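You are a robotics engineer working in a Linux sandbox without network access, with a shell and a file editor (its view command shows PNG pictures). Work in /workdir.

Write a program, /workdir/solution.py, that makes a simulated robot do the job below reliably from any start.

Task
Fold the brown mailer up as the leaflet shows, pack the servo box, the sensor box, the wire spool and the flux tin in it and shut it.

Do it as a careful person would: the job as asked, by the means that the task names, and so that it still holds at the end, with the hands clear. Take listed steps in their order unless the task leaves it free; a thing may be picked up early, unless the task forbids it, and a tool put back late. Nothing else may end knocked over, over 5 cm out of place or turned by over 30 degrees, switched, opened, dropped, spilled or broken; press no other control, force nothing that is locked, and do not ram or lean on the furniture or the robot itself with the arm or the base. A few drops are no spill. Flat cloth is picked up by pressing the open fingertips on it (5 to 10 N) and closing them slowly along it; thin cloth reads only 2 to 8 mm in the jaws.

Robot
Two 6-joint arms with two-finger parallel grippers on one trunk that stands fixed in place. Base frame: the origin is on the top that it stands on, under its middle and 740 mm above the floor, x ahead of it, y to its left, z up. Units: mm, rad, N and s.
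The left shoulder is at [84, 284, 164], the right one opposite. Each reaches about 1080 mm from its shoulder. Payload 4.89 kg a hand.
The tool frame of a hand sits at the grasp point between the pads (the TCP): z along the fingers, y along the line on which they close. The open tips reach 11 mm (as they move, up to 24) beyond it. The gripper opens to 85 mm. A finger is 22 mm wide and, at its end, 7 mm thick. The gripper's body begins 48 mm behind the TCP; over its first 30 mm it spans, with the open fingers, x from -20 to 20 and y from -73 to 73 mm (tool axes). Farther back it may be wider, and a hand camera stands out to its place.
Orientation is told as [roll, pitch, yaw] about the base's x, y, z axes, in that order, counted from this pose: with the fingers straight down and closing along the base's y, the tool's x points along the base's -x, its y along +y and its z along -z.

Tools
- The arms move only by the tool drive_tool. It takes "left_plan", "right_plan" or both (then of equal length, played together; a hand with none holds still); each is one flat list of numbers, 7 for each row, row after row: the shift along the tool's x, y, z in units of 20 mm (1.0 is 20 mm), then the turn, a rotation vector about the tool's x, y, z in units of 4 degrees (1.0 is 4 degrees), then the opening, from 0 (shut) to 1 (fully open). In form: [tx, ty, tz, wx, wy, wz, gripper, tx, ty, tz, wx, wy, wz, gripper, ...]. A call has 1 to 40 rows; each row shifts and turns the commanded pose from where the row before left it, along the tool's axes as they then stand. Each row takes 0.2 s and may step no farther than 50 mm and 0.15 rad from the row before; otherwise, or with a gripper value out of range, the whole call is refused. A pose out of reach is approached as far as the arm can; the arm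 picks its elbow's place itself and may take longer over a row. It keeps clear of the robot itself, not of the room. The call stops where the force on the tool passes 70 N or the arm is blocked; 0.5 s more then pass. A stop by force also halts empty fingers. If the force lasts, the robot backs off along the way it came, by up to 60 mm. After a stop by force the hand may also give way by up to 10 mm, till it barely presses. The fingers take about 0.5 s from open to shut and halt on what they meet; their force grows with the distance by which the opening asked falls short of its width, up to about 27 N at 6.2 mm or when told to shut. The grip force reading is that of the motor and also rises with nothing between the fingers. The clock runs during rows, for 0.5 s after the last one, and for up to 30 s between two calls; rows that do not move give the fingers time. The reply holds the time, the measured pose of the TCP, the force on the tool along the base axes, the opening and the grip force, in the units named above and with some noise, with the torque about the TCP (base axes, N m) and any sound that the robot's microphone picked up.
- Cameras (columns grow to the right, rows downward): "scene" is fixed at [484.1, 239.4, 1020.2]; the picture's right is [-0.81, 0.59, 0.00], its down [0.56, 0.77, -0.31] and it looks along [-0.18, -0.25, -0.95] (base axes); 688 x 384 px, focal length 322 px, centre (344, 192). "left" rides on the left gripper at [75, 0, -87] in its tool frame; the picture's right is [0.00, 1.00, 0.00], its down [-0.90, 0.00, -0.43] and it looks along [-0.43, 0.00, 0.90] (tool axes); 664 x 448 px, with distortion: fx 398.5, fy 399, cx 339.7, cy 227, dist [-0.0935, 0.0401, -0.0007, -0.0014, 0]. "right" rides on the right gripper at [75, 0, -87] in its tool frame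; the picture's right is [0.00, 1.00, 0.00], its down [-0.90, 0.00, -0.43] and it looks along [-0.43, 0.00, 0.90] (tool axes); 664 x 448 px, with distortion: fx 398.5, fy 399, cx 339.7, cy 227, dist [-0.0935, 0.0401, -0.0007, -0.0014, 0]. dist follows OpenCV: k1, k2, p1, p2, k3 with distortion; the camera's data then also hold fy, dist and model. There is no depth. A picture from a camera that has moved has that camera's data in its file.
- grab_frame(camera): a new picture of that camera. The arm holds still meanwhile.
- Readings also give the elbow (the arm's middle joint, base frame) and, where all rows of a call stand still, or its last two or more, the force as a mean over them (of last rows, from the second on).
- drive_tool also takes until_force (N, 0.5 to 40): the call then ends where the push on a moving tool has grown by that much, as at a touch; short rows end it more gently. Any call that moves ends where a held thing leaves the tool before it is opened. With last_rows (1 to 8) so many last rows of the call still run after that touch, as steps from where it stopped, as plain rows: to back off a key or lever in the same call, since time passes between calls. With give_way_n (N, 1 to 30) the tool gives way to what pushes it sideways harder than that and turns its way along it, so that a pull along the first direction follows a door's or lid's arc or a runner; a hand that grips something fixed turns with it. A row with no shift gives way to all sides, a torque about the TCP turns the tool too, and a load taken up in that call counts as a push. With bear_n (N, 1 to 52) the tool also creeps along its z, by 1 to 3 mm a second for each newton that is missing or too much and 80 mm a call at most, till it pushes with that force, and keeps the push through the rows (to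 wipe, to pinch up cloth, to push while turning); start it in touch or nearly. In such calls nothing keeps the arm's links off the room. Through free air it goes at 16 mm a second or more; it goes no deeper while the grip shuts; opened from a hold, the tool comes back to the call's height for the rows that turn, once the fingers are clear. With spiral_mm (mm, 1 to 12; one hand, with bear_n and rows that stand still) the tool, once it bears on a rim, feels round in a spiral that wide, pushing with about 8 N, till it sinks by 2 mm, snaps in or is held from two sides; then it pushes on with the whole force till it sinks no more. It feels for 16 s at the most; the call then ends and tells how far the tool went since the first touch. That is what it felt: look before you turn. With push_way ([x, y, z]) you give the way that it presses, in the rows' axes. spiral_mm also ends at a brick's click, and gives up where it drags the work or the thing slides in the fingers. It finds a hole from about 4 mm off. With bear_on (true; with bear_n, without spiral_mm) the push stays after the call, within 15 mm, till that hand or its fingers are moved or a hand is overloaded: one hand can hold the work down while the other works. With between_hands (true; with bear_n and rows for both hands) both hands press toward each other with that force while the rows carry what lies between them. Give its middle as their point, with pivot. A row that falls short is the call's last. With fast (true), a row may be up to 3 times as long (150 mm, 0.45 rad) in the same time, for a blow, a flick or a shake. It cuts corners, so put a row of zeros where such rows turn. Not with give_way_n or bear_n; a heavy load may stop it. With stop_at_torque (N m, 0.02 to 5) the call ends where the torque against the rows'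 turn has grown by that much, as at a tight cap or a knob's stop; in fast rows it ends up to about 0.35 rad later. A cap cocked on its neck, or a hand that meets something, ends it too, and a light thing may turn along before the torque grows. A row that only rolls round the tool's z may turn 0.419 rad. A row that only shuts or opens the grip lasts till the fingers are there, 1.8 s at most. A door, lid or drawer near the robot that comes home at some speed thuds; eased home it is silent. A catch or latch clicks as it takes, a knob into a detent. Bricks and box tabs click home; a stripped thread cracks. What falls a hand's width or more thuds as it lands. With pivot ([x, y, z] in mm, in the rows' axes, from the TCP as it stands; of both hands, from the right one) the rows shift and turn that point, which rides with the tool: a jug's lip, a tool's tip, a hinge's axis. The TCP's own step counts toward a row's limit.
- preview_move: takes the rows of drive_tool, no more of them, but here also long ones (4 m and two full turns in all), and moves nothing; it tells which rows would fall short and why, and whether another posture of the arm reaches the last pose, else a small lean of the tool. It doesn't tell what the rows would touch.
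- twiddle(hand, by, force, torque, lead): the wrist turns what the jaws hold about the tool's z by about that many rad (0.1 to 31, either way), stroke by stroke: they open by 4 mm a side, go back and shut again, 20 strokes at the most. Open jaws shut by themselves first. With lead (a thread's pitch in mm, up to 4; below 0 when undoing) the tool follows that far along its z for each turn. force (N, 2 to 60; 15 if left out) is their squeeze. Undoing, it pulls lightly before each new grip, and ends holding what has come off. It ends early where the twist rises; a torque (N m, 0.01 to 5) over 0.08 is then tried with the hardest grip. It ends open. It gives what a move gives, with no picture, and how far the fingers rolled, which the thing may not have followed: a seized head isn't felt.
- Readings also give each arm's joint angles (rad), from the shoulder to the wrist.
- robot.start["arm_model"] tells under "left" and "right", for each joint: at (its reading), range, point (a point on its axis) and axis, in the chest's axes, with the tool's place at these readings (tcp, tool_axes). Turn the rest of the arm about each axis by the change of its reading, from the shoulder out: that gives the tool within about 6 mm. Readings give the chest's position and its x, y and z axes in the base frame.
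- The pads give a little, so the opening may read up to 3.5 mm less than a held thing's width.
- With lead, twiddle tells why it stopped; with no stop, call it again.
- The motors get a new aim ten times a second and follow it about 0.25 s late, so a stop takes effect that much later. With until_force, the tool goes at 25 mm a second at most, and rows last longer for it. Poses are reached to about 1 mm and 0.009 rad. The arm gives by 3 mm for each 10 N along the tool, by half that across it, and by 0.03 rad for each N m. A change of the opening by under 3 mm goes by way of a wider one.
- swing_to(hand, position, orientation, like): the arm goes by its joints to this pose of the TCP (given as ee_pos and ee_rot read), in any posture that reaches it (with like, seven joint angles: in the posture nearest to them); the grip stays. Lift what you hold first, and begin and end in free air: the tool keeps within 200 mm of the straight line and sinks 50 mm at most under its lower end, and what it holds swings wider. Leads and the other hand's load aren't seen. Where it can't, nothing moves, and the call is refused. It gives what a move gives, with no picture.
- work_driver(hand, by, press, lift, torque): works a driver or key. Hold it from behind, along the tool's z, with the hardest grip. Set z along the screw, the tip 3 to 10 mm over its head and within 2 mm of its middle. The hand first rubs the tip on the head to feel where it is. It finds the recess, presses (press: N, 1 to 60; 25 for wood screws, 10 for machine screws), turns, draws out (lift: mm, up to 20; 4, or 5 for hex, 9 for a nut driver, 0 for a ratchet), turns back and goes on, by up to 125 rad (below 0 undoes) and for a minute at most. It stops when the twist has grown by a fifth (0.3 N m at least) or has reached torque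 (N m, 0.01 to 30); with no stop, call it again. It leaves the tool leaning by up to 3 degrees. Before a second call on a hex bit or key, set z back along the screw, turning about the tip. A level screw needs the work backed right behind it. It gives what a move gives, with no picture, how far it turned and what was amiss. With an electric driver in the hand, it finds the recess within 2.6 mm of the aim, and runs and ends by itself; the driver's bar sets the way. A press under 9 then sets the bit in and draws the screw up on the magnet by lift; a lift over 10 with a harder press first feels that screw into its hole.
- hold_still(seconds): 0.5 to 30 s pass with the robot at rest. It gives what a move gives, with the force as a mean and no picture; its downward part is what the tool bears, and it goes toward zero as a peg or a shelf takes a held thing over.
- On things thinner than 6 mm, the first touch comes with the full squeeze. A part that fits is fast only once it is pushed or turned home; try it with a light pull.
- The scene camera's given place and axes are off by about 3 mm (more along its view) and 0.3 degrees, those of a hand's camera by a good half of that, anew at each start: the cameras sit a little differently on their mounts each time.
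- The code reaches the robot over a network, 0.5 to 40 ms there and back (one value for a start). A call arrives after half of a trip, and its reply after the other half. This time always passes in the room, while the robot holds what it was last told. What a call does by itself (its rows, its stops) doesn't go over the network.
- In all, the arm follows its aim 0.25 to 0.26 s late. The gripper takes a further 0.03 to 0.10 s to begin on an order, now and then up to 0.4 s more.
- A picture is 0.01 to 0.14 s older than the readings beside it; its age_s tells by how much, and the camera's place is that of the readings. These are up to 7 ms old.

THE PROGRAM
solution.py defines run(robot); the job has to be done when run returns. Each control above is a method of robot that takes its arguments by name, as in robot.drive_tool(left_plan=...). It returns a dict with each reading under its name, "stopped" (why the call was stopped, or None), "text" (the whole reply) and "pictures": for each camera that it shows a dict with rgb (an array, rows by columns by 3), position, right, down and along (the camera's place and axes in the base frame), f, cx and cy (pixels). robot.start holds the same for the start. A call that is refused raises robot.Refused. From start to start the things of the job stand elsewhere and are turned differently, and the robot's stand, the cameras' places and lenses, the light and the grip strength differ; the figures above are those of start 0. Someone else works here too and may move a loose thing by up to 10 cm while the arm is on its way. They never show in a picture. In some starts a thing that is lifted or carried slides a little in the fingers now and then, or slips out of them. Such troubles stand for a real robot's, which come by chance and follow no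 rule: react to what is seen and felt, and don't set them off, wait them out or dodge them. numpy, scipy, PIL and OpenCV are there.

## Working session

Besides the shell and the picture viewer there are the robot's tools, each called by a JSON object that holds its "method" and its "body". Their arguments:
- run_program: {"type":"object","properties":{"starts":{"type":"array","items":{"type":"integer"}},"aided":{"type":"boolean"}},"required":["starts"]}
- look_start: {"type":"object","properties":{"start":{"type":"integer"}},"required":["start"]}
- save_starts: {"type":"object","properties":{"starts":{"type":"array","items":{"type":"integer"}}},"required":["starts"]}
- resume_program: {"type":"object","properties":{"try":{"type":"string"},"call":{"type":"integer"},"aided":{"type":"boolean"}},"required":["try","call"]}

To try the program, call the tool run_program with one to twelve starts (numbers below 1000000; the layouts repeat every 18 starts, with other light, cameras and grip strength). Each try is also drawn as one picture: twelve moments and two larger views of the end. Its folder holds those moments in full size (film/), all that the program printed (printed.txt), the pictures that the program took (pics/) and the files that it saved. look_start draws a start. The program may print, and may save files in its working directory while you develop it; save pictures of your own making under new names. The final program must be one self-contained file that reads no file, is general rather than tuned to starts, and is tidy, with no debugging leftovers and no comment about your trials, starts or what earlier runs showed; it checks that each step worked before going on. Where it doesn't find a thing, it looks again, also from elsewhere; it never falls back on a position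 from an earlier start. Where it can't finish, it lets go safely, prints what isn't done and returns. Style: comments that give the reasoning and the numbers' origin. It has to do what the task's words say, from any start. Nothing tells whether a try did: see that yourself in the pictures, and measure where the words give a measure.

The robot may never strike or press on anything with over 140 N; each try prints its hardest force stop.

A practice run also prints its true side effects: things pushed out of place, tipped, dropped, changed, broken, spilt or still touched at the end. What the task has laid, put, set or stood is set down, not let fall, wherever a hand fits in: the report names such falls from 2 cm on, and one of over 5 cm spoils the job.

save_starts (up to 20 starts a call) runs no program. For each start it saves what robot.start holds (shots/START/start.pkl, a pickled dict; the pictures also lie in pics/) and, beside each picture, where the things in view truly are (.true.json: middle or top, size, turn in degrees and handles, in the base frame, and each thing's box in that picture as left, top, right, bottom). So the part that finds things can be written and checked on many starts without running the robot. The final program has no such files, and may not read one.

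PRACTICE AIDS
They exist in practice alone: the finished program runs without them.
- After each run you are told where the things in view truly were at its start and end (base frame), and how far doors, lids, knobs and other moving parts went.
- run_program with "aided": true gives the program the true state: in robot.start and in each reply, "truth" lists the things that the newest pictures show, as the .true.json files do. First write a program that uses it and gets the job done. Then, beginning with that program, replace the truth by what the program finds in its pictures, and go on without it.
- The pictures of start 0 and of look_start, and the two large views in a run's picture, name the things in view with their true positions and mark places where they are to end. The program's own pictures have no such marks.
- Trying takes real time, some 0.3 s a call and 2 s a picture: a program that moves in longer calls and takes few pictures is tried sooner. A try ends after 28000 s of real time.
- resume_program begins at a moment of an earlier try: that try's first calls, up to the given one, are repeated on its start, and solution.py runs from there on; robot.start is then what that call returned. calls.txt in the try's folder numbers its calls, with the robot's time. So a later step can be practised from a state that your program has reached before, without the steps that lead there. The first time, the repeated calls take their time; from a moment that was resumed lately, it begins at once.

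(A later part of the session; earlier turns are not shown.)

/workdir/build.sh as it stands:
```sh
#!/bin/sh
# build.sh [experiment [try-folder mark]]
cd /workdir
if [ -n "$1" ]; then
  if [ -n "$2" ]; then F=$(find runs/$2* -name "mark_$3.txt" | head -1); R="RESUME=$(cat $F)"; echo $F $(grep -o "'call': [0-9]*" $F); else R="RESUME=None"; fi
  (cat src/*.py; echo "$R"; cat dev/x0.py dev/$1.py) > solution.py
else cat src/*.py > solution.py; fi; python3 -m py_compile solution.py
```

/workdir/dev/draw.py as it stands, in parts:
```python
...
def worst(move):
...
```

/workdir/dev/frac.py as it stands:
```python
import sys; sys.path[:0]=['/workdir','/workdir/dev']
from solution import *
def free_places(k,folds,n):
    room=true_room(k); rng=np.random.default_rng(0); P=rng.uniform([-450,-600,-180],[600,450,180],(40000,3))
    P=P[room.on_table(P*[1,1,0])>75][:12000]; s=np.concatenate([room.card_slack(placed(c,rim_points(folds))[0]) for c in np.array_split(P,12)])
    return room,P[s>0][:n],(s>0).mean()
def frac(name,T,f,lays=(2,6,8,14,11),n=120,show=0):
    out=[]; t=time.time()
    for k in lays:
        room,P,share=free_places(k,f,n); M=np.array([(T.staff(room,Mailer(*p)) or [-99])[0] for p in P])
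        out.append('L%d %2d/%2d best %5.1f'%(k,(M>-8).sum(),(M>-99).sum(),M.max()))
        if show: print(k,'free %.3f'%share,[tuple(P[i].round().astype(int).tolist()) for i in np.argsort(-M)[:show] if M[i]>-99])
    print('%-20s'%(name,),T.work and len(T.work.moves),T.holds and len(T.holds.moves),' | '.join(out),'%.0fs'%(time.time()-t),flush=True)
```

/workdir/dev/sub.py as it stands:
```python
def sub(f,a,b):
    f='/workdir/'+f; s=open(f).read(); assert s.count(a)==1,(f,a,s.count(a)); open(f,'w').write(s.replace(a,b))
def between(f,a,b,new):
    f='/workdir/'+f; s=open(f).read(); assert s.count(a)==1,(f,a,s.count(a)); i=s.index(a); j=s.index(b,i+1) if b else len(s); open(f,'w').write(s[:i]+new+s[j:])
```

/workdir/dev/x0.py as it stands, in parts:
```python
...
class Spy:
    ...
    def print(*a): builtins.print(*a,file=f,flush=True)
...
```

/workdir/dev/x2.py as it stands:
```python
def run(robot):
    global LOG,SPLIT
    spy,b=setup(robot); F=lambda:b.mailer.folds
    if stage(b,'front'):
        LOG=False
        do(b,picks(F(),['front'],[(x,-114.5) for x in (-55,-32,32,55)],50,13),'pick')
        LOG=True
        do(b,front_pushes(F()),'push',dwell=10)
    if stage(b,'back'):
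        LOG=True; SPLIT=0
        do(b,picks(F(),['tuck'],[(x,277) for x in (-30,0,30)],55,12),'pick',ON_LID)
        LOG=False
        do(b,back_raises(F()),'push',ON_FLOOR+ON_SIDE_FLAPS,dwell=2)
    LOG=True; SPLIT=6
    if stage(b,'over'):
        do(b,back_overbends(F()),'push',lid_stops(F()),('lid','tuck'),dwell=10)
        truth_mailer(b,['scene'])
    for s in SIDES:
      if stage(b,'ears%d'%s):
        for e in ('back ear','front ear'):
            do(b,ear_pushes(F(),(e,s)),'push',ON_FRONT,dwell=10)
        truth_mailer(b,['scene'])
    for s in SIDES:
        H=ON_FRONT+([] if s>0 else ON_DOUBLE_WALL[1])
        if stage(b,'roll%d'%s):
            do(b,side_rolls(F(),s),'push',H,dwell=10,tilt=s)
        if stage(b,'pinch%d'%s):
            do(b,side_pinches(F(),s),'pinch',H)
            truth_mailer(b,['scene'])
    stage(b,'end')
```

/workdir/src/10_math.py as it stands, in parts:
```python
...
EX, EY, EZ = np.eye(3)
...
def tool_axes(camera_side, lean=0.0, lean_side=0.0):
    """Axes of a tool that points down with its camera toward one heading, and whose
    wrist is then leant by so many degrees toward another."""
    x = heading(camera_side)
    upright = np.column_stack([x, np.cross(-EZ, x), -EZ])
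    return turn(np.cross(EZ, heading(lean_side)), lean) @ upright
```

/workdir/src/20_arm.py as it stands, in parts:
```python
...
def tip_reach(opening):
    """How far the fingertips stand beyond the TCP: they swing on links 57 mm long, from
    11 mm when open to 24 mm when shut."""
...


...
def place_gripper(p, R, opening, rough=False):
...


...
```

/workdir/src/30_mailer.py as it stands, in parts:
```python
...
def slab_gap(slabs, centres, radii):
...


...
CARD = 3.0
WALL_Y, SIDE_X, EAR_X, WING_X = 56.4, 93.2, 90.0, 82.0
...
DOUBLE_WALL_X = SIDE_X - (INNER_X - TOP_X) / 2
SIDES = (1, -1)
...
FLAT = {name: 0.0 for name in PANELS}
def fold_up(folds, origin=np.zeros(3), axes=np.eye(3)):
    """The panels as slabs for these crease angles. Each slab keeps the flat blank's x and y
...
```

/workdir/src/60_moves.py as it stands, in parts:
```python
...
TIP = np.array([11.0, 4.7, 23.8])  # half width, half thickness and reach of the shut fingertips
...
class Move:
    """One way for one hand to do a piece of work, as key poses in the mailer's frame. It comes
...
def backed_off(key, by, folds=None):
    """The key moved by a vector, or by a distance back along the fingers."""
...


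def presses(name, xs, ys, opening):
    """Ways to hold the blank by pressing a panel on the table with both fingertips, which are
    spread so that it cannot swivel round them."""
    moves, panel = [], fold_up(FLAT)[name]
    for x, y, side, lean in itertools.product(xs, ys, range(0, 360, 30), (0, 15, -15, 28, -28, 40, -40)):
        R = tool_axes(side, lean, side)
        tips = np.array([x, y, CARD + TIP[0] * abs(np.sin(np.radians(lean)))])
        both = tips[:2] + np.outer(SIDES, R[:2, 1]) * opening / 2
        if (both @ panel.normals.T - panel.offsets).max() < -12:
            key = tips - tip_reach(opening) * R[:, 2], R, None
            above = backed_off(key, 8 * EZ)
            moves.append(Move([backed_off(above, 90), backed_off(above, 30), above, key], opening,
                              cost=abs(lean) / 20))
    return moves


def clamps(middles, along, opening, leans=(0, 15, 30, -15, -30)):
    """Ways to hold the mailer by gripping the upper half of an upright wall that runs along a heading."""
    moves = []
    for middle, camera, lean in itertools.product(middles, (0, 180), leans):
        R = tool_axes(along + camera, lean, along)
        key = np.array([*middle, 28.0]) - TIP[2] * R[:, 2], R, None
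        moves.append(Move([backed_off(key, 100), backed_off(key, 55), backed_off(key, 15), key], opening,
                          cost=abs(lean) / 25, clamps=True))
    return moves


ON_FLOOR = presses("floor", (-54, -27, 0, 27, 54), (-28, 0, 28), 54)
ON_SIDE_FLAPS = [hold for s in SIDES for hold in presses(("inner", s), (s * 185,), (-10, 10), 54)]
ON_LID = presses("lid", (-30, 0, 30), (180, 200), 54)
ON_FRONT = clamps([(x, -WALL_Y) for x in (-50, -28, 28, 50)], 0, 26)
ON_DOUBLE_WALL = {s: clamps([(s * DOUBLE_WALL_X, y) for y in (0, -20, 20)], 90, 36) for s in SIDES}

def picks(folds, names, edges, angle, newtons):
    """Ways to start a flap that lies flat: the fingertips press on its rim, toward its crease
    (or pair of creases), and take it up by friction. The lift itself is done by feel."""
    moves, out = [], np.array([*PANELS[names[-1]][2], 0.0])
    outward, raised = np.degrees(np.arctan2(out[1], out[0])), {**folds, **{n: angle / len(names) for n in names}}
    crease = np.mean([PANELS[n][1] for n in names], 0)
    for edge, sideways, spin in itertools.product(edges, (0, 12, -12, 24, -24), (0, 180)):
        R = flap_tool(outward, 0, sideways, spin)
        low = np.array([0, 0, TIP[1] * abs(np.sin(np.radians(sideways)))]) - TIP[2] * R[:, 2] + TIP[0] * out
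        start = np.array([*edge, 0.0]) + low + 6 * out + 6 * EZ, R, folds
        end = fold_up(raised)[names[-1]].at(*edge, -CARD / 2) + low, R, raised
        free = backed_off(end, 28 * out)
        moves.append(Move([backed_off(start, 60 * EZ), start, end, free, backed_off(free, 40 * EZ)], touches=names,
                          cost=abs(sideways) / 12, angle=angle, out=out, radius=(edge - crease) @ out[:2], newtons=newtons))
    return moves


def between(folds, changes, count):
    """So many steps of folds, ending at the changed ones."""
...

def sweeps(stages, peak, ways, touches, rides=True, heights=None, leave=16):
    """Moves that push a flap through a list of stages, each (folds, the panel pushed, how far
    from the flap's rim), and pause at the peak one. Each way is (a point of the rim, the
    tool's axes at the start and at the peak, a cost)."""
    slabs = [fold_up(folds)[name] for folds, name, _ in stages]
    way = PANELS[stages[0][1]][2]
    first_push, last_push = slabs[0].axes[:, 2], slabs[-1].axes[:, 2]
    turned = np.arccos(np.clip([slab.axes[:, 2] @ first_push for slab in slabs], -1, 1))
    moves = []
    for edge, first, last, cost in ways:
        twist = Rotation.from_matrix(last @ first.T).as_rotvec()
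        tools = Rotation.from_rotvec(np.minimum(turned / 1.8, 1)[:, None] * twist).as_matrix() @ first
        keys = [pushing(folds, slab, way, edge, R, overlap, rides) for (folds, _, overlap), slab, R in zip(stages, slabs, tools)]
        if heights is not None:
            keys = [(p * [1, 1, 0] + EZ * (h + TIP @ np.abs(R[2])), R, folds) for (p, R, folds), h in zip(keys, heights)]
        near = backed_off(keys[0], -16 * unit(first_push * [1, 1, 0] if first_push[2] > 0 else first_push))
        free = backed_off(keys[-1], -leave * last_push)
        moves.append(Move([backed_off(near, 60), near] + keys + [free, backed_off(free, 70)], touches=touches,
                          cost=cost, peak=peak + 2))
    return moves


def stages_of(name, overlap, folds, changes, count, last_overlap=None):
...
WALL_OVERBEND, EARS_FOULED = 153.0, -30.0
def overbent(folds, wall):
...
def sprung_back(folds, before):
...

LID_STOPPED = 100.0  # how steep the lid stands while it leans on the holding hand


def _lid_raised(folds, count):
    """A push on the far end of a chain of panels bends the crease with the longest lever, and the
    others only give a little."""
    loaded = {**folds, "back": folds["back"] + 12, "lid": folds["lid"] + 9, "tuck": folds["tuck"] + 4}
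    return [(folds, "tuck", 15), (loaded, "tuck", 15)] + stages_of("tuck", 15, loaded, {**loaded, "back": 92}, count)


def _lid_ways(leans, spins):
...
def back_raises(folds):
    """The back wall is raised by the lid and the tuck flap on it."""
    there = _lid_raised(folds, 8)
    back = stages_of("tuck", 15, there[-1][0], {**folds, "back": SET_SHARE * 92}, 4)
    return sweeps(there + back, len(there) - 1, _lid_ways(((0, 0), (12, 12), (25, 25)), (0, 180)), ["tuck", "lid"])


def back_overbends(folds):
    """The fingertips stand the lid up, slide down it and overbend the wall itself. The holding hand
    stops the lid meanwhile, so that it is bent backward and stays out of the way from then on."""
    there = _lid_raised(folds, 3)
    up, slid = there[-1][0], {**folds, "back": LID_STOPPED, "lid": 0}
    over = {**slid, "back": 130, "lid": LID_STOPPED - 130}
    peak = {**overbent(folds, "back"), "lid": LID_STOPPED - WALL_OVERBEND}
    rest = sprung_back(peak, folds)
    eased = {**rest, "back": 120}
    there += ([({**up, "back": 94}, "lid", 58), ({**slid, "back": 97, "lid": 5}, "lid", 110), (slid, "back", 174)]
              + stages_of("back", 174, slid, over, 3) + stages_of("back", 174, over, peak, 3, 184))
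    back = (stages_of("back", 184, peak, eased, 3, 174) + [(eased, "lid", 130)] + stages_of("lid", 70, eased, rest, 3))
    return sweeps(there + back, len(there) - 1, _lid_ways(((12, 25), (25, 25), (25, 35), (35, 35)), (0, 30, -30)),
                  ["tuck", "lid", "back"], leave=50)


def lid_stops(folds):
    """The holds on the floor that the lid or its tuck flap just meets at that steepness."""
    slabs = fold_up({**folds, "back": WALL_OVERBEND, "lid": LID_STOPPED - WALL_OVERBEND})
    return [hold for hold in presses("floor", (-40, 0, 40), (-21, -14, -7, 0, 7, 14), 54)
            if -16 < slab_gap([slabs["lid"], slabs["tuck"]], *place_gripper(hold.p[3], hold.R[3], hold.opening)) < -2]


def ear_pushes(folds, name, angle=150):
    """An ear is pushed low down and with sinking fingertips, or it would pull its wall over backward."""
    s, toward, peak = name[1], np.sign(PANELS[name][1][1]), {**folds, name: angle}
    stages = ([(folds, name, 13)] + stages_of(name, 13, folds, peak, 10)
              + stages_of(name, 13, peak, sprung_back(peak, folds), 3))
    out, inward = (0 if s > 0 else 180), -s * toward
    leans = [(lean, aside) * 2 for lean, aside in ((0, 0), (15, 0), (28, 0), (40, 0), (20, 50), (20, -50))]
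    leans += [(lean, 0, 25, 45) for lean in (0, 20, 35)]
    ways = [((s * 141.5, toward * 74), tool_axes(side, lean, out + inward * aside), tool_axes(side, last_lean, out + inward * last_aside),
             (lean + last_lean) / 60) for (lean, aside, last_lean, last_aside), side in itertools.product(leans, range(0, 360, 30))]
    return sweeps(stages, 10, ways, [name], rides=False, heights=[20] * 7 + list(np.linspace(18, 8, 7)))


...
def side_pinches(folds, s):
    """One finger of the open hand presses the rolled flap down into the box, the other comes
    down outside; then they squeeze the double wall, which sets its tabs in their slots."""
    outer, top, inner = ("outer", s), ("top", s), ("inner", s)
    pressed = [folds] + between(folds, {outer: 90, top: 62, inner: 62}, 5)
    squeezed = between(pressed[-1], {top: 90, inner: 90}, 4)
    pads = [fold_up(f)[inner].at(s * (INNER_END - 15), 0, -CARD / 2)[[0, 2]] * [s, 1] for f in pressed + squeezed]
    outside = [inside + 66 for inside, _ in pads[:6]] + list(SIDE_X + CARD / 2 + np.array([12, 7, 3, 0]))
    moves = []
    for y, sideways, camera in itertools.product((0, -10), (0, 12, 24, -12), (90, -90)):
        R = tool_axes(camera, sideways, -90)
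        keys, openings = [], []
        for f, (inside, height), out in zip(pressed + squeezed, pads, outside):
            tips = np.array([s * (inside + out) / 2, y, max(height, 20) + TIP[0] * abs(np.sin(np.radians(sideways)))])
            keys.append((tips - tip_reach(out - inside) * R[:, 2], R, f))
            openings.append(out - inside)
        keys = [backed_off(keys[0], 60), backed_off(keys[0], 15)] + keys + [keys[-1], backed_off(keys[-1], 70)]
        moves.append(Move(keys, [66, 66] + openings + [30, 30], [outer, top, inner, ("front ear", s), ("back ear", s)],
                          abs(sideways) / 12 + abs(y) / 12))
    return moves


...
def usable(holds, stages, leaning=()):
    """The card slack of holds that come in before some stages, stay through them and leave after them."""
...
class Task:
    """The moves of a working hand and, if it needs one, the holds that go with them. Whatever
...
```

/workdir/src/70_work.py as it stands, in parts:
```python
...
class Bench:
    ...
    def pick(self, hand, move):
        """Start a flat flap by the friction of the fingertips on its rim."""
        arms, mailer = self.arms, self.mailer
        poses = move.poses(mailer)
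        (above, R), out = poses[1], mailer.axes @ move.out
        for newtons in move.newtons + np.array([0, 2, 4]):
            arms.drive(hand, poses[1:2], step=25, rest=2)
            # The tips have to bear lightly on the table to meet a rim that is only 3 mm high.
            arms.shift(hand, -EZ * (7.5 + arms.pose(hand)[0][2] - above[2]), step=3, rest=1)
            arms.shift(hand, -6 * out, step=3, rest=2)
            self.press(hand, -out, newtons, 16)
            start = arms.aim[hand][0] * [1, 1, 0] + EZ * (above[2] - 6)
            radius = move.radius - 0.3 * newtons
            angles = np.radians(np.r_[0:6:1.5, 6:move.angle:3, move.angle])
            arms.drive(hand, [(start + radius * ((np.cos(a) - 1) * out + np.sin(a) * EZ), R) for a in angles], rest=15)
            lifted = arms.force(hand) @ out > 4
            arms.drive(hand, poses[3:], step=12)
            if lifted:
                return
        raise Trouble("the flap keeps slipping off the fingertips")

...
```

```bash
cd /workdir; python3 - <<'E'
import sys; sys.path.insert(0,'dev')
from sub import *
M='src/60_moves.py'
between(M,'def lid_stops(folds):','def ear_pushes(','''def lid_stops(folds):
    """Ways to press on the floor with shut fingers so that the lid meets the hand at about that steepness."""
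    holds = []
    for x, y, camera, lean, side in itertools.product((-40, 0, 40), (-21, -14, -7, 0), range(-150, 0, 30), (15, 22, 30), (-60, -90, -120)):
        R = tool_axes(camera, lean, side)
        holds.append(pressing(np.array([x, y, CARD + TIP[:2] @ np.abs(R[2, :2])]), R, 0.0, lean / 40))
    balls = place_gripper(np.array([h.p[3] for h in holds]), np.array([h.R[3] for h in holds]), 0.0)
    gaps = [slab_gap([slabs[name] for name in ("back", "lid", "tuck")], *balls)
            for slabs in (fold_up({**folds, "back": 150, "lid": steep - 150}) for steep in LID_STOPPED + np.array([-20, -10, 0, 10]))]
    return [hold for hold, gap in zip(holds, np.transpose(gaps)) if gap[:3].min() > 0 > gap[3]]


''')
sub(M,'''            key = tips - tip_reach(opening) * R[:, 2], R, None
            above = backed_off(key, 8 * EZ)
            moves.append(Move([backed_off(above, 90), backed_off(above, 30), above, key], opening,
                              cost=abs(lean) / 20))
''','''            moves.append(pressing(tips, R, opening, abs(lean) / 20))
''')
sub(M,'''def presses(name''','''def pressing(tips, R, opening, cost):
    key = tips - tip_reach(opening) * R[:, 2], R, None
    above = backed_off(key, 8 * EZ)
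    return Move([backed_off(above, 90), backed_off(above, 30), above, key], opening, cost=cost)


def presses(name''')
sub(M,'LID_STOPPED = 100.0','LID_STOPPED = 82.0')
between(M,'def back_overbends(folds):','def lid_stops(','''def back_overbends(folds):
    """The fingertips stand the lid up, slide down it and overbend the wall itself. The holding hand
    stops the lid meanwhile, so that it is bent backward and stays out of the way from then on."""
    there = _lid_raised(folds, 3, 84)
    up, slid = there[-1][0], {**folds, "back": 96, "lid": -4}
    over = {**slid, "back": 130, "lid": LID_STOPPED - 130}
    peak = {**overbent(folds, "back"), "lid": LID_STOPPED - WALL_OVERBEND}
    rest = sprung_back(peak, folds)
    eased = {**rest, "back": 120}
    there += ([({**up, "back": 88, "lid": 6}, "lid", 58), ({**slid, "back": 92, "lid": 2}, "lid", 110), (slid, "back", 174)]
              + stages_of("back", 174, slid, over, 3) + stages_of("back", 174, over, peak, 3, 184))
    back = (stages_of("back", 184, peak, eased, 3, 174) + [(eased, "lid", 130)] + stages_of("lid", 70, eased, rest, 3))
    return sweeps(there + back, len(there) - 1, _lid_ways(((25, 38), (38, 38), (25, 46), (38, 46)), (0, 30, -30, 90, -90)),
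                  ["tuck", "lid", "back"], leave=50)


''')
sub(M,'def _lid_raised(folds, count):','def _lid_raised(folds, count, angle):')
sub(M,'{**loaded, "back": 92}, count)','{**loaded, "back": angle}, count)')
sub(M,'''    there = _lid_raised(folds, 8)
''','''    there = _lid_raised(folds, 8, 92)
''')
sub(M,'''    turned = np.arccos(np.clip([slab.axes[:, 2] @ first_push for slab in slabs], -1, 1))
''','''    turned = np.arccos(np.clip([slab.axes[:, 2] @ first_push for slab in slabs], -1, 1))
    turned = np.minimum(np.maximum.accumulate(turned) / min(1.8, 0.6 * turned.max()), 1)
''')
sub(M,'np.minimum(turned / 1.8, 1)[:, None]','turned[:, None]')
sub('src/70_work.py','''            radius = move.radius - 0.3 * newtons
''','''            start, radius = start - out, move.radius - 0.3 * newtons
''')
sub('src/70_work.py','np.array([0, 2, 4])','np.array([0, 1, 2])')
sub('dev/x2.py','55,12)','55,15)'); sub('dev/x2.py','50,13)','50,15)')
E
./build.sh x3; cat > dev/f3.py <<'E'
from frac import *
from draw import *
f={**FLAT,'front':88,'tuck':29,'back':38,('front ear',1):-14,('front ear',-1):-14}
H=lid_stops(f); print(len(H)); mv=back_overbends(f); T=Task(mv,H,('lid','tuck')); print(T.ideal)
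frac('over',T,f,lays=(2,8,11),n=80)
W=[(worst(m),m) for m in mv]; W.sort(key=lambda x:-x[0][0][1])
for w,m in W[:60:5]: print((m.R[2][:,2]*100).round(),(m.R[-1][:,2]*100).round(),(m.R[2][:,0]*100).round(),w)
E
cd dev;  export OMP_NUM_THREADS=1 OPENBLAS_NUM_THREADS=1; python3 f3.py
```

```text
201
-0.375
over                 96 58 L2 35/35 best  -0.4 | L8 37/40 best  -0.4 | L11 19/20 best  -0.4 17s
[ -0. -42. -91.] [ -0. -72. -69.] [  0.  91. -42.] [(22, 13.0, 'tuck', 12), (21, 18.1, 'tuck', 12), (2, 20.3, 'tuck', 12)]
[ -0. -62. -79.] [ -0. -72. -69.] [  0.  79. -62.] [(22, 13.0, 'tuck', 12), (21, 18.1, 'tuck', 12), (19, 21.9, 'lid', 12)]
[ -0. -42. -91.] [ -0. -62. -79.] [  0.  91. -42.] [(18, 10.5, 'lid', 29), (22, 12.0, 'tuck', 12), (21, 14.0, 'tuck', 12)]
[ 34. -58. -74.] [ 34. -68. -65.] [  0.  79. -62.] [(22, 8.8, 'tuck', 12), (21, 13.3, 'tuck', 12), (2, 15.7, 'tuck', 12)]
[-34. -40. -85.] [-34. -68. -65.] [  0.  91. -42.] [(22, 8.8, 'tuck', 13), (21, 13.3, 'tuck', 13), (2, 14.4, 'tuck', 13)]
[ 34. -40. -85.] [ 34. -68. -65.] [ 47.  86. -21.] [(22, 8.6, 'tuck', 13), (21, 14.8, 'tuck', 13), (19, 17.6, 'lid', 13)]
[-34. -58. -74.] [-34. -68. -65.] [-47.  79. -40.] [(22, 8.6, 'tuck', 12), (21, 14.8, 'tuck', 12), (19, 17.6, 'lid', 12)]
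[ 34. -58. -74.] [ 34. -68. -65.] [ 47.  79. -40.] [(22, 8.6, 'tuck', 13), (21, 14.8, 'tuck', 13), (19, 17.6, 'lid', 13)]
[-34. -40. -85.] [-34. -58. -74.] [  0.  91. -42.] [(18, 8.2, 'lid', 29), (22, 8.5, 'tuck', 13), (21, 9.7, 'tuck', 13)]
[ 34. -40. -85.] [ 34. -58. -74.] [  0.  91. -42.] [(18, 8.2, 'lid', 29), (22, 8.5, 'tuck', 12), (21, 9.7, 'tuck', 12)]
[ -0. -62. -79.] [ -0. -72. -69.] [-50.  68. -53.] [(22, 7.4, 'tuck', 12), (21, 13.3, 'tuck', 12), (19, 16.4, 'lid', 12)]
[ -0. -62. -79.] [ -0. -72. -69.] [ 50.  68. -53.] [(22, 7.4, 'tuck', 13), (21, 13.3, 'tuck', 13), (19, 16.4, 'lid', 13)]
```

```bash
cd /workdir; sed -i 's/LOG=True; SPLIT=6/LOG=True; SPLIT=8/' dev/x2.py; ./build.sh x2 027 over
```

```text
runs/027_start2/mark_over.txt 'call': 97
```

{"method": "resume_program", "body": {"try": "runs/027_start2", "call": 97, "aided": true}}

```text
start 2: the program crashed; ended at 509 s after 134 calls; force stops 0; side effects: mailer front is still touched; mailer right inner is still touched; picture: runs/028_start2/film.png
truly, at the start (base frame, mm): brown mailer middle [323.0, -148.0, 2.0], turned 96.0 degrees; servo box middle [182.0, 310.0, 17.0], turned -95.0 degrees; brown mailer inside top [319.0, -149.0, 3.0], turned 96.0 degrees; sensor box middle [282.0, 203.0, 17.0], turned -105.0 degrees; wire spool middle [168.0, 221.0, 17.0], turned -99.0 degrees; flux tin middle [296.0, 292.0, 17.0], turned -79.0 degrees; packing board middle [234.0, 256.0, 4.0], turned -99.0 degrees; brown mailer right front ear middle [395.0, -26.0, 2.0], turned to -0.0 degrees (shut 90.0, open 0.0); brown mailer front wall middle [408.0, -140.0, 2.0], turned to -0.0 degrees (shut 90.0, open 0.0); brown mailer left front ear middle [418.0, -254.0, 2.0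], turned to -0.0 degrees (shut 90.0, open 0.0); brown mailer right outer wall middle [311.0, -26.0, 2.0], turned to -0.0 degrees (shut 90.0, open 0.0); brown mailer right wall top middle [308.0, 6.0, 2.0], turned to 0.0 degrees (shut 90.0, open 0.0); brown mailer right inner wall middle [305.0, 38.0, 2.0], turned to 0.0 degrees (shut 90.0, open 0.0); brown mailer left outer wall middle [335.0, -270.0, 2.0], turned to -0.0 degrees (shut 90.0, open 0.0); brown mailer left wall top middle [338.0, -302.0, 2.0], turned to 0.0 degrees (shut 90.0, open 0.0); brown mailer right back ear middle [228.0, -42.0, 2.0], turned to 0.0 degrees (shut 90.0, open 0.0)
truly, at the end (base frame, mm): brown mailer middle [304.0, -198.0, 2.0], turned -44.0 degrees; servo box middle [182.0, 310.0, 17.0], turned -95.0 degrees; brown mailer inside top [307.0, -195.0, 3.0], turned -44.0 degrees; sensor box middle [282.0, 203.0, 17.0], turned -105.0 degrees; wire spool middle [168.0, 221.0, 17.0], turned -99.0 degrees; flux tin middle [296.0, 292.0, 17.0], turned -79.0 degrees; brown mailer right wall top middle [370.0, -262.0, 63.0], turned to 21.8 degrees (shut 90.0, open 0.0); brown mailer right inner wall middle [349.0, -242.0, 57.0], turned to 86.1 degrees (shut 90.0, open 0.0); brown mailer right outer wall middle [371.0, -263.0, 31.0], turned to 90.5 degrees (shut 90.0, open 0.0); brown mailer left front ear middle [218.0, -158.0, 29.0], turned to 90.8 degrees (shut 90.0, open 0.0); brown mailer front wall middle [265.0, -239.0, 30.0], turned to 89.7 degrees (shut 90.0, open 0.0); brown mailer right front ear middle [346.0, -283.0, 29.0], turned to 92.2 degrees (shut 90.0, open 0.0); brown mailer right back ear middle [386.0, -218.0, 31.0], turned to 133.4 degrees (shut 90.0, open 0.0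); brown mailer left back ear middle [264.0, -109.0, 32.0], turned to 89.0 degrees (shut 90.0, open 0.0); brown mailer right lid wing middle [447.0, -199.0, 103.0], turned to 0.1 degrees (shut 90.0, open 0.0); brown mailer left outer wall middle [216.0, -113.0, 2.0], turned to 0.5 degrees (shut 90.0, open 0.0)
truly, parts that move: brown mailer right front ear turns from 90 (shut) to 0 (open) degrees: -0 at the start, -11.1 to 145.4 on the way, 92.2 at the end; brown mailer front wall turns from 90 (shut) to 0 (open) degrees: -0 at the start, -0 to 90.4 on the way, 89.7 at the end; brown mailer left front ear turns from 90 (shut) to 0 (open) degrees: -0 at the start, -11.1 to 153 on the way, 90.8 at the end; brown mailer right outer wall turns from 90 (shut) to 0 (open) degrees: -0 at the start, -0 to 90.5 on the way, 90.5 at the end; brown mailer right wall top turns from 90 (shut) to 0 (open) degrees: 0 at the start, -0.1 to 45.5 on the way, 21.8 at the end; brown mailer right inner wall turns from 90 (shut) to 0 (open) degrees: 0 at the start, 0 to 92.2 on the way, 86.1 at the end; brown mailer left outer wall turns from 90 (shut) to 0 (open) degrees: -0 at the start, -0.1 to 7.6 on the way, 0.5 at the end; brown mailer left wall top turns from 90 (shut) to 0 (open) degrees: 0 at the start, -0.7 to 0 on the way, -0.5 at the end
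Traceback (most recent call last):
  File "solution.py", line 1316, in run
    do(b,side_pinches(F(),s),'pinch',H)
    ~~^^^^^^^^^^^^^^^^^^^^^^^^^^^^^^^^^
  File "solution.py", line 1276, in do
    getattr(b,kind)(hand,move,**kw); spy.log=False
    ~~~~~~~~~~~~~~~^^^^^^^^^^^^^^^^
  File "solution.py", line 1200, in pinch
    self.arms.drive(hand, [pose], opening, step=6)
    ~~~~~~~~~~~~~~~^^^^^^^^^^^^^^^^^^^^^^^^^^^^^^^
  File "solution.py", line 483, in drive
    raise Trouble(f"the {hand} arm did not get through: {stopped or 'it fell short'}")
<run_path>.Trouble: the left arm did not get through: it fell short
```

```bash
cd /workdir; cut -c1-260 runs/028_start2/log.txt | sed -E 's/ (f[a-z+-]*|b[a-z+-]*|lid|tuck|[otiw][+-])\?=-?[0-9]+//g; s/ [otiw][+-]=-?0\b//g; s/array//g; s/  +/ /g'
```

```text
== STAGE over 97
task 0.4s 0.5s (-6.7, 'left', ([ -1.6, 211.6, 168.9]), ([ -0. , -42.3, -90.6]), (([ 43.1, -19.4, 29. ]), ([-12.9, 22.4, -96.6])))
truth [299.0, -199.0, 2.0] -44.0 front=86 back=41 tuck=29 fe+=-11 fe-=-11
 #105 l t238 [ 0.9 228.4 169.3] F [-0.3 0.1 -0.1] w0.0 front=86 back=41 lid=0 tuck=29 fe+=-11 H [-3.7 -7.6 33.4] [0. 0.] -44.0 
 #106 l t240 [ 0.8 171.2 192.1] F [ 0.3 1.3 -0.1] w0.0 front=86 back=56 lid=2 tuck=29 fe+=-11 H [-4. -8.3 34. ] [0. 0.] -44.0 
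 #107 l t242 [ -0.7 118.5 209.9] F [ 0.4 1.1 -0.2] w0.0 front=86 back=71 lid=4 tuck=29 fe+=-11 H [-4.2 -7.3 32.8] [0. 0.] -44.0 
 #108 l t244 [ -0.6 60.3 214.8] F [-0.1 0.5 1.4] w0.0 front=86 back=84 lid=6 tuck=31 fe+=-11 H [-3.2 -7.7 33.4] [-0.7 0.7] -44.0 
 #109 l t246 [ -2.6 79.1 173.9] F [0.4 0.6 0.4] w0.0 front=86 back=87 lid=6 tuck=29 fe+=-11 H [-2.9 -6.8 33.6] [-0.7 0.7] -44.0 
 #110 l t248 [ -1.1 78. 113.6] F [-1.5 1.4 -0.7] w0.0 front=86 back=90 lid=5 tuck=29 fe+=-11 H [-3.3 -6.9 32.6] [-0.7 0.7] -44.0 
 #111 l t251 [-1. 71.9 57.9] F [-0. 3.3 1.3] w0.0 front=86 back=102 fe+=-11 be-=0 H [-3. -7.4 33.4] [-0.7 0.7] -44.0 
 #112 l t253 [ 2.2 39.4 49.2] F [-12. 17.3 15.5] w0.0 front=86 back=140 lid=-54 fe+=-11 be+=-9 be-=-9 H [-3.2 -9.1 32. ] [0. 0.] -44.0 
 #113 l t253 [ 2.2 38.9 48.1] F [-10.4 16. 14.3] w0.0 front=86 back=141 lid=-57 fe+=-11 be+=-14 be-=-14 H [-2.9 -9.5 31.8] [0. 0.] -44.0 
 #114 l t264 [ 3. 38.1 47.8] F [-8.1 14.3 12.4] w0.0 front=86 back=143 lid=-59 fe+=-11 be+=-19 be-=-19 H [-0.9 -8.5 31.5] [0. 0.] -44.0 
 #115 l t266 [ -1.5 65.6 103.4] F [ 0.3 0.8 -0.8] w0.0 front=86 back=111 lid=-27 tuck=22 fe+=-11 be+=-7 H [-1.5 -7.5 32.1] [0. 0.] -44.0 
 #116 l t268 [ 0.7 120.6 147.1] F [-0.2 0.5 -0.8] w0.0 front=86 back=91 lid=-27 tuck=22 fe+=-10 be+=-7 H [-1.6 -6.8 32.3] [0. 0.] -44.0 
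 #117 l t270 [ 0.5 181. 104.7] F [0.4 0.9 0.4] w0.0 front=86 back=80 lid=-27 tuck=22 fe+=-10 be+=-7 H [-1.5 -7.2 32.3] [0. 0.] -44.0 
 #118 l t272 [ 1.1 230.2 153.2] F [ 0.2 -1.1 -0.4] w0.0 front=86 back=80 lid=-27 tuck=22 fe+=-10 be+=-7 H [-1.3 -6.3 32.1] [0. 0.] -44.0 
truth [299.0, -199.0, 2.0] -44.0 front=86 back=80 lid=-27 tuck=22 fe+=-10 be+=-7
truth [299.0, -199.0, 2.0] -44.0 front=86 back=80 lid=-27 tuck=22 fe+=-10 be+=-7 fe-=-10
== STAGE ears1 123
task 0.2s 0.2s (-3.7, 'right', ([142.1, 77.6, 44.4]), ([-64.3, 0. , -76.6]), (([ 28. , -56.4, 51.8]), ([ 0., 0., -100.])))
truth [298.0, -199.0, 2.0] -44.0 front=90 back=77 lid=-28 fe+=-10 be+=-7 fe-=-10 be-=-7
 #130 r t289 [139.8 96.2 41.9] F [-0. 1.2 0.9] w0.2 front=90 back=76 lid=-28 fe+=-10 be+=-7 fe-=-10 be-=-7 H [-0.1 -0.8 -0.3] [0. 0.] -44.0 
 #131 r t291 [136.7 51.4 44.9] F [ 0.7 0.3 -0.5] w0.2 front=90 back=88 lid=-28 fe+=-10 be+=31 fe-=-10 be-=-7 H [-0.8 -1.3 -0.4] [0. 0.] -44.0 
 #132 r t293 [106.1 17.9 42.4] F [0.7 0.4 0.2] w0.2 front=90 back=90 lid=-28 fe+=-10 be+=103 fe-=-10 be-=-7 H [-0.9 -0.3 0. ] [0. 0.] -44.0 
 #133 r t295 [75.8 31.2 37.4] F [ 0.5 -1.5 0.3] w0.2 front=90 back=77 lid=-28 tuck=23 fe+=-10 be+=151 fe-=-10 H [-0.9 1.4 0.3] [0. 0.] -44.0 
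 #134 r t306 [75.8 31.2 37.4] F [ 0.5 -0.4 0.3] w0.2 front=89 back=73 lid=-28 fe+=-10 be+=149 fe-=-10 be-=-7 H [-1.6 0.4 -0.1] [0. 0.] -44.0 
 #135 r t308 [131.3 18.1 32.8] F [ 0.3 0.4 -0.2] w0.2 front=90 back=73 lid=-28 fe+=-10 be+=88 fe-=-10 be-=-7 H [-0.3 -0.6 1.3] [0. 0.] -44.0 
 #136 r t309 [175.5 17.9 86.9] F [-0.3 -0.3 -0.5] w0.2 front=90 back=73 lid=-28 fe+=-10 be+=88 fe-=-10 be-=-7 H [-0.6 -0.5 0.8] [0. 0.] -44.0 
truth [298.0, -199.0, 2.0] -44.0 front=90 back=73 lid=-28 fe+=-10 be+=88 fe-=-10 be-=-7
task 0.2s 0.2s (-4.8, 'right', ([137. , -76.9, 45.5]), ([-46.9, 0. , -88.3]), (([ 21.8, -56.4, 51. ]), ([ 25.9, 0. , -96.6])))
truth [298.0, -200.0, 2.0] -44.0 front=89 back=72 lid=-29 fe+=-10 be+=88 fe-=-10 be-=-7
 #147 r t330 [134.6 -90.2 45.7] F [-0.3 0.4 0. ] w0.2 front=89 back=72 lid=-29 fe+=-10 be+=88 fe-=-10 be-=-7 H [-0.4 -1.1 -0.1] [0. 0.] -44.0 
 #148 r t333 [135.7 -48.1 45.4] F [-0.6 -0.4 0.2] w0.2 front=89 back=72 lid=-29 fe+=32 be+=88 fe-=-10 be-=-7 H [0.2 1. 0.8] [-0.7 0.7] -44.0 
 #149 r t335 [109.5 -8.4 45.2] F [ 0.1 0.2 -0.4] w0.2 front=89 back=72 lid=-29 fe+=91 be+=88 fe-=-10 be-=-7 H [0.1 0.8 0.1] [-0.7 -0.7] -44.0 
 #150 r t337 [ 73.6 -22.9 38.6] F [0.7 0.4 0.7] w0.2 front=89 back=72 lid=-29 fe+=145 be+=88 fe-=-10 be-=-7 H [-0.8 0.4 0.5] [0. 0.] -44.0 
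 #151 r t348 [ 73.8 -22.9 38.5] F [ 0.4 0.5 -0. ] w0.2 front=89 back=72 lid=-29 fe+=145 be+=88 fe-=-10 be-=-7 H [-0. -0.7 -0.2] [0. 0.] -44.0 
 #152 r t350 [128.4 -9.2 34.3] F [-0.3 -0.6 0.7] w0.2 front=89 back=72 lid=-29 fe+=86 be+=88 fe-=-10 be-=-7 H [0.6 0.2 0. ] [0. 0.] -44.0 
 #153 r t351 [161.1 -8.5 98.2] F [-0.1 -0.4 -0.6] w0.2 front=89 back=72 lid=-29 fe+=86 be+=88 fe-=-10 be-=-7 H [-0.1 0.6 0.6] [0. 0.] -44.0 
truth [298.0, -200.0, 2.0] -44.0 front=89 back=72 lid=-29 fe+=86 be+=88 fe-=-10 be-=-7
truth [298.0, -200.0, 2.0] -44.0 front=89 back=72 fe+=86 be+=88 fe-=-10
== STAGE ears-1 159
task 0.2s 0.2s (-1.8, 'left', ([-136.3, 77.3, 46.3]), ([ 57.4, 0. , -81.9]), (([ 50. , -56.4, 51.8]), ([ 0., 0., -100.])))
truth [299.0, -198.0, 2.0] -44.0 front=90 back=72 fe+=86 be+=88 be-=-7
 #167 l t378 [-131.1 93.9 47.8] F [-0.1 0.3 -0.9] w0.0 front=90 fe+=86 be+=88 be-=-7 H [0.8 0.1 1. ] [0. 0.] -44.0 
 #168 l t380 [-136.9 36.4 47.5] F [-0.2 1.1 0.4] w0.0 front=90 fe+=86 be+=88 fe-=-10 be-=38 H [-0.1 -0.9 0.9] [-0.7 -0.7] -43.0 
 #169 l t382 [-98.4 16.1 45.9] F [-1.3 -0. -0.5] w0.0 front=90 fe+=86 be+=88 fe-=-10 be-=108 H [ 1.8 -0. -0.7] [0.7 0.7] -44.0 
 #170 l t384 [-68. 25.8 40.7] F [-0.8 -0.5 1. ] w0.0 front=90 back=77 fe+=86 be+=88 fe-=-10 be-=151 H [ 1.7 1. -0.4] [0.7 0.7] -44.0 
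 #171 l t395 [-68.1 25.9 40.6] F [-0.4 -0.3 0.3] w0.0 front=89 back=74 fe+=86 be+=88 fe-=-10 be-=150 H [0.8 0.3 0.4] [0.7 0.7] -44.0 
 #172 l t397 [-124.4 16.4 36.2] F [ 0.4 -0.4 -0.3] w0.0 front=90 fe+=86 be+=88 fe-=-10 be-=89 H [-0.3 0.4 0.2] [0. 0.] -44.0 
 #173 l t398 [-145.3 -3.7 98.8] F [0.5 0.2 0.2] w0.0 front=90 fe+=86 be+=88 fe-=-10 be-=89 H [ 0.3 -0.8 0.4] [0. 0.] -44.0 
truth [299.0, -198.0, 2.0] -44.0 front=90 fe+=86 be+=88 fe-=-10 be-=89
task 0.2s 0.1s (-7.7, 'left', ([-131.8, -76.9, 45.5]), ([ 25.9, -0. , -96.6]), (([ 28. , -56.4, 51.8]), ([ 0., 0., -100.])))
truth [301.0, -197.0, 2.0] -44.0 front=89 back=73 fe+=86 be+=88 fe-=-10
 #183 l t412 [-127.9 -93.2 48.8] F [-0.4 -0.2 0.6] w0.0 front=89 back=73 fe+=86 be+=88 fe-=-10 be-=89 H [-0.4 1.1 0.2] [0. 0.] -44.0 
 #184 l t414 [-123.7 -47.1 46.8] F [-0.2 -1.6 0.2] w0.0 front=89 back=73 fe+=86 be+=88 fe-=42 be-=89 H [0.4 1.6 0.1] [0.7 0.7] -45.0 
 #185 l t417 [-96.5 -12.4 45.2] F [-0.8 0.2 0.1] w0.0 front=90 back=73 fe+=86 be+=88 fe-=106 be-=89 H [ 0.4 0.3 -0.2] [0. 0.] -44.0 
 #186 l t419 [-66.1 -27.6 40.5] F [-0.5 1. -0.3] w0.0 front=90 back=73 fe+=86 be+=88 fe-=153 be-=89 H [ 0.2 -0.2 0. ] [0. 0.] -44.0 
 #187 l t429 [-66.2 -27.5 40.5] F [-0.4 0.5 0.3] w0.0 front=90 back=73 fe+=86 be+=88 fe-=152 be-=89 H [ 0.8 -0.6 -0.7] [0. 0.] -44.0 
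 #188 l t431 [-122.8 -11.4 34.3] F [-0.5 0.6 0.1] w0.0 front=90 back=72 fe+=86 be+=88 fe-=91 be-=89 H [0.1 0.6 0.1] [0. 0.] -44.0 
 #189 l t432 [-140.1 -12.5 101.9] F [-0.3 -0.4 -0.8] w0.0 front=90 back=72 fe+=86 be+=88 fe-=91 be-=89 H [-0.5 -0.6 0. ] [0. 0.] -44.0 
truth [301.0, -197.0, 2.0] -44.0 front=90 back=72 fe+=86 be+=88 fe-=91 be-=89
truth [301.0, -197.0, 2.0] -44.0 front=90 back=72 fe+=86 be+=88 fe-=91 be-=89
== STAGE roll1 195
task 0.3s 0.3s (-2.3, 'right', ([221.5, 4.9, 42.6]), ([-48.9, -20.8, -84.7]), (([-34.2, -56.4, 51. ]), ([ 25.9, 0. , -96.6])))
truth [301.0, -197.0, 2.0] -44.0 front=89 back=72 fe+=86 be+=88 fe-=91 be-=89
 #202 r t453 [238.4 8.8 41.9] F [ 0.2 0.7 -0.5] w0.0 front=89 back=72 fe+=86 fe-=91 be-=89 H [-1. 0.2 -0.2] [0. 0.] -44.0 
 #203 l t455 [-40.1 -56.7 61.6] F [ 1.4 -0.4 2.2] w2.7 front=89 back=72 fe+=86 fe-=90 be-=89 o-=7 H [-0.5 0.2 0.6] [-1.4 0. ] -44.0 8 
 #204 r t456 [221.7 8.1 43.4] F [ 0.2 0.2 -0.8] w0.0 front=89 back=72 fe+=86 o+=1 fe-=90 be-=89 o-=7 H [0.4 0.4 3. ] [-2.1 0.7] -44.0 8 
 #205 l t457 [-30.8 -57.2 54.1] F [-0.6 0.3 2.3] w2.7 front=89 back=72 fe+=86 be+=88 o+=12 t+=7 i+=6 fe-=90 be-=89 H [0.8 0.1 0.3] [ 0.7 -0.7] -44.0 
 #206 r t459 [197.8 8.2 83.6] F [ 0.7 0.3 -0.5] w0.0 front=89 back=72 fe+=86 be+=88 o+=32 t+=9 i+=9 fe-=90 be-=89 H [-2.2 0.5 2.3] [0. 0.] -44.0 
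 #207 r t461 [156.4 8.2 114.1] F [ 0.4 -0. 0.3] w0.0 front=89 fe+=87 be+=88 o+=60 t+=7 i+=6 fe-=90 be-=89 H [-1.6 -0.8 1.3] [0. 0.] -44.0 
 #208 r t464 [111.5 7. 126.4] F [ 0.2 -0.4 -0.3] w0.0 front=89 fe+=89 be+=88 o+=85 t+=6 i+=5 fe-=90 be-=89 H [ 0.7 -0.6 1.7] [ 0.7 -0.7] -44.0 
 #209 r t466 [ 68.8 5.2 111.6] F [ 1.8 -0.2 0.8] w0.0 front=89 fe+=90 be+=94 o+=90 t+=42 i+=12 fe-=90 be-=89 H [-0.7 -0.9 2.7] [0. 0.] -44.0 
 #210 r t468 [48.2 4.7 69.4] F [-0.1 0.3 3. ] w0.0 front=89 back=72 fe+=89 be+=95 o+=90 t+=45 i+=76 fe-=90 be-=89 H [-0.8 -0.3 2.2] [0. 0.] -44.0 
 #211 r t469 [51.8 5. 62.9] F [-1.2 0.4 6.6] w0.0 front=89 back=72 fe+=89 be+=93 o+=90 t+=41 i+=90 fe-=90 be-=89 H [-1.8 0.9 4.3] [0. 0.] -44.0 
 #212 r t479 [52.4 5.2 61.4] F [-0.9 -0.3 2.4] w0.0 front=89 back=73 fe+=89 be+=88 o+=88 t+=41 i+=92 fe-=90 be-=89 H [0.6 1.1 1. ] [ 1.4 -0. ] -44.0 
 #213 r t481 [ 98.9 4.6 101.5] F [-0.3 0.2 0. ] w0.0 front=89 fe+=86 be+=84 o+=47 t+=37 i+=66 fe-=90 be-=89 H [-0.1 0.1 2.3] [ 0.7 -0.7] -44.0 
 #214 r t483 [130. 5.2 117.3] F [-0.3 0.4 -0.8] w0.0 front=89 fe+=86 be+=84 o+=45 t+=30 i+=53 fe-=90 be-=89 H [-0.5 -1.1 1.9] [ 0.7 -0.7] -44.0 
 #215 r t484 [147.5 21.6 184. ] F [ 0.1 -0.6 0.3] w0.0 front=89 back=73 fe+=86 t+=30 i+=53 fe-=90 be-=89 H [-1.9 0.1 2.5] [ 0.7 -0.7] -44.0 
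truth [301.0, -198.0, 2.0] -44.0 front=89 back=73 fe+=86 t+=30 i+=53 fe-=90 be-=89
== STAGE pinch1 220
task 0.2s 0.1s (-3.2, 'left', ([143.6, 3.6, 101.3]), ([ 0. , -20.8, -97.8]), (([-50. , -56.4, 51.8]), ([ 0., 0., -100.])))
truth [302.0, -197.0, 2.0] -44.0 front=90 back=72 be+=84 t+=30 i+=53 fe-=90 be-=89
 #227 l t502 [145.1 6.4 119.4] F [-0.1 0.4 0.4] w65.9 front=90 fe+=86 be+=84 o+=45 t+=30 i+=53 fe-=90 be-=89 H [-0.4 -0.8 0. ] [0. 0.] -44.0 
 #228 l t504 [118.8 3.5 95.8] F [-0. -0.1 0.4] w65.9 front=90 fe+=87 be+=84 o+=58 t+=35 i+=63 fe-=90 be-=89 H [-0.2 1.1 -1.3] [0. 0.] -44.0 
 #229 l t507 [90.9 2.6 75.5] F [-6.2 -1.9 15.5] w68.7 front=90 fe+=89 be+=115 o+=82 t+=29 i+=79 fe-=90 be-=89 H [ 1.6 -0.5 -0.5] [0. 0.] -44.0 
 #230 l t508 [86. 2.9 70.5] F [-10.3 -4.6 19.8] w70.3 front=90 fe+=89 be+=131 o+=89 t+=25 i+=82 fe-=90 be-=89 H [ 2.7 2.1 -0.6] [0. 0.] -44.0 
 #231 l t509 [80.5 3.7 72.8] F [-19.5 -2.7 35.3] w55.1 front=89 fe+=92 be+=133 o+=90 t+=21 i+=86 fe-=90 be-=89 H [8.8 2.5 0.2] [2.1 0.7] -44.0 
```

View /workdir/runs/028_start2/film.png

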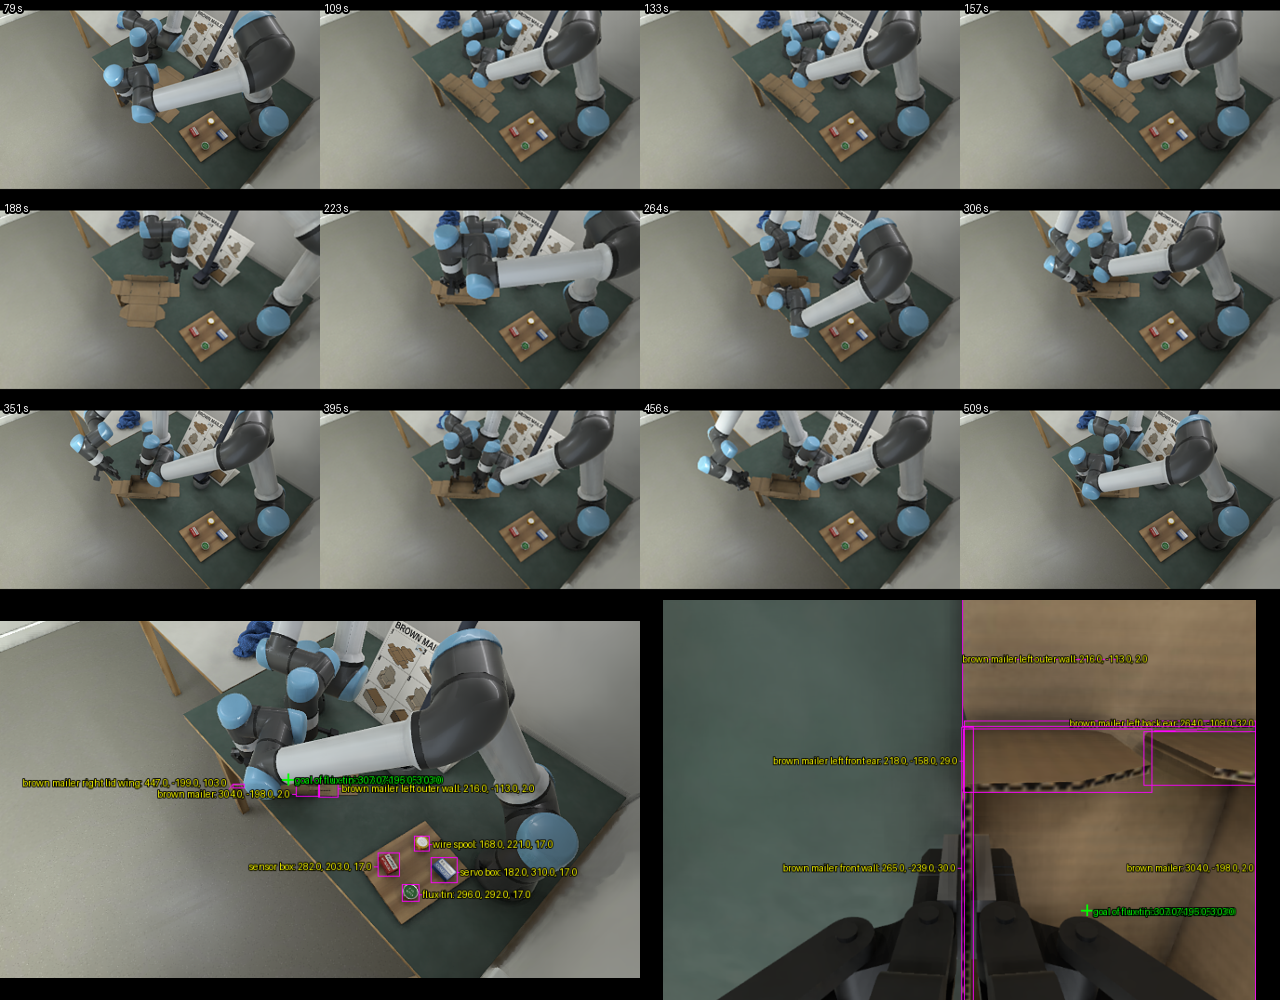

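```bash
cd /workdir; python3 - <<'E'
import sys; sys.path.insert(0,'dev')
from sub import *
M='src/60_moves.py'
between(M,'def clamps(middles','ON_FLOOR = ','''def clamps(points, along, opening, leans=(0, 15, 30, -15, -30), aside=np.zeros(3)):
    """Ways to hold the mailer by gripping an upright wall that runs along a heading, with the fingertips
    at one of some points. The hand may come in a little aside, where the wall is leaning that way."""
    moves = []
    for point, camera, lean in itertools.product(points, (0, 180), leans):
        R = tool_axes(along + camera, lean, along)
        key = point - TIP[2] * R[:, 2], R, None
        near = backed_off(key, aside)
        moves.append(Move([backed_off(near, 100), backed_off(near, 55), backed_off(near, 15), key], opening,
                          cost=abs(lean) / 25, clamps=True))
    return moves


''')
between(M,'ON_FRONT = ','def picks(','''ON_FRONT = clamps([(x, -WALL_Y, 28) for x in (-50, -28, 28, 50)], 0, 26)
ON_BACK = {s: clamps([(s * 76, WALL_Y, z) for z in (18, 26)], 0, 44, s * np.array([42, 50, 58, 66]), 7 * EY) for s in SIDES}
ON_DOUBLE_WALL = {s: clamps([(s * DOUBLE_WALL_X, y, 28) for y in (0, -20, 20)], 90, 36) for s in SIDES}


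''')
sub(M,'''    pressed = [folds] + between(folds, {outer: 90, top: 62, inner: 62}, 5)
''','''    pressed = [folds] + between({**folds, "back": 90}, {outer: 90, top: 62, inner: 62}, 5)
''')
E
./build.sh x3; cat > dev/f3.py <<'E'
from frac import *
from draw import *
for back,lid in ((72,-28),(80,-35),(68,-22)):
    f={**FLAT,'front':88,'tuck':22,'back':back,'lid':lid,('front ear',1):88,('back ear',1):88,('front ear',-1):-10,('back ear',-1):-7,('outer',1):45,('top',1):30,('inner',1):53}
    T=Task(side_pinches(f,1),ON_BACK[-1]); print(T.ideal,usable(ON_BACK[-1],T.stages).round())
    frac('pinch',T,f,lays=(2,8,11),n=80)
E
cd dev;  export OMP_NUM_THREADS=1 OPENBLAS_NUM_THREADS=1; python3 f3.py
```

```text
-1.7739723783559818 [  -8.   -0.   -3.   -9.   -8.   -0. -100. -295.  -14.   -5.   -1.   -3.  -14.   -5.  -20. -215.]
pinch                12 None L2  0/ 0 best -99.0 | L8  0/ 0 best -99.0 | L11  0/ 0 best -99.0 6s
-6.1050188250292905 [  -9.   -2.   -3.   -6.   -9.   -2. -100. -295.   -6.   -4.    3.   -3.   -6.   -4.  -20. -215.]
pinch                13 1 L2 10/13 best  -6.1 | L8 12/19 best  -6.1 | L11  8/12 best  -6.1 9s
-1.7739723783559818 [  -9.   -4.   -3.   -9.   -9.   -4. -100. -295.  -15.   -7.   -4.   -4.  -15.   -7.  -20. -215.]
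pinch                11 None L2  0/ 0 best -99.0 | L8  0/ 0 best -99.0 | L11  0/ 0 best -99.0 6s
```

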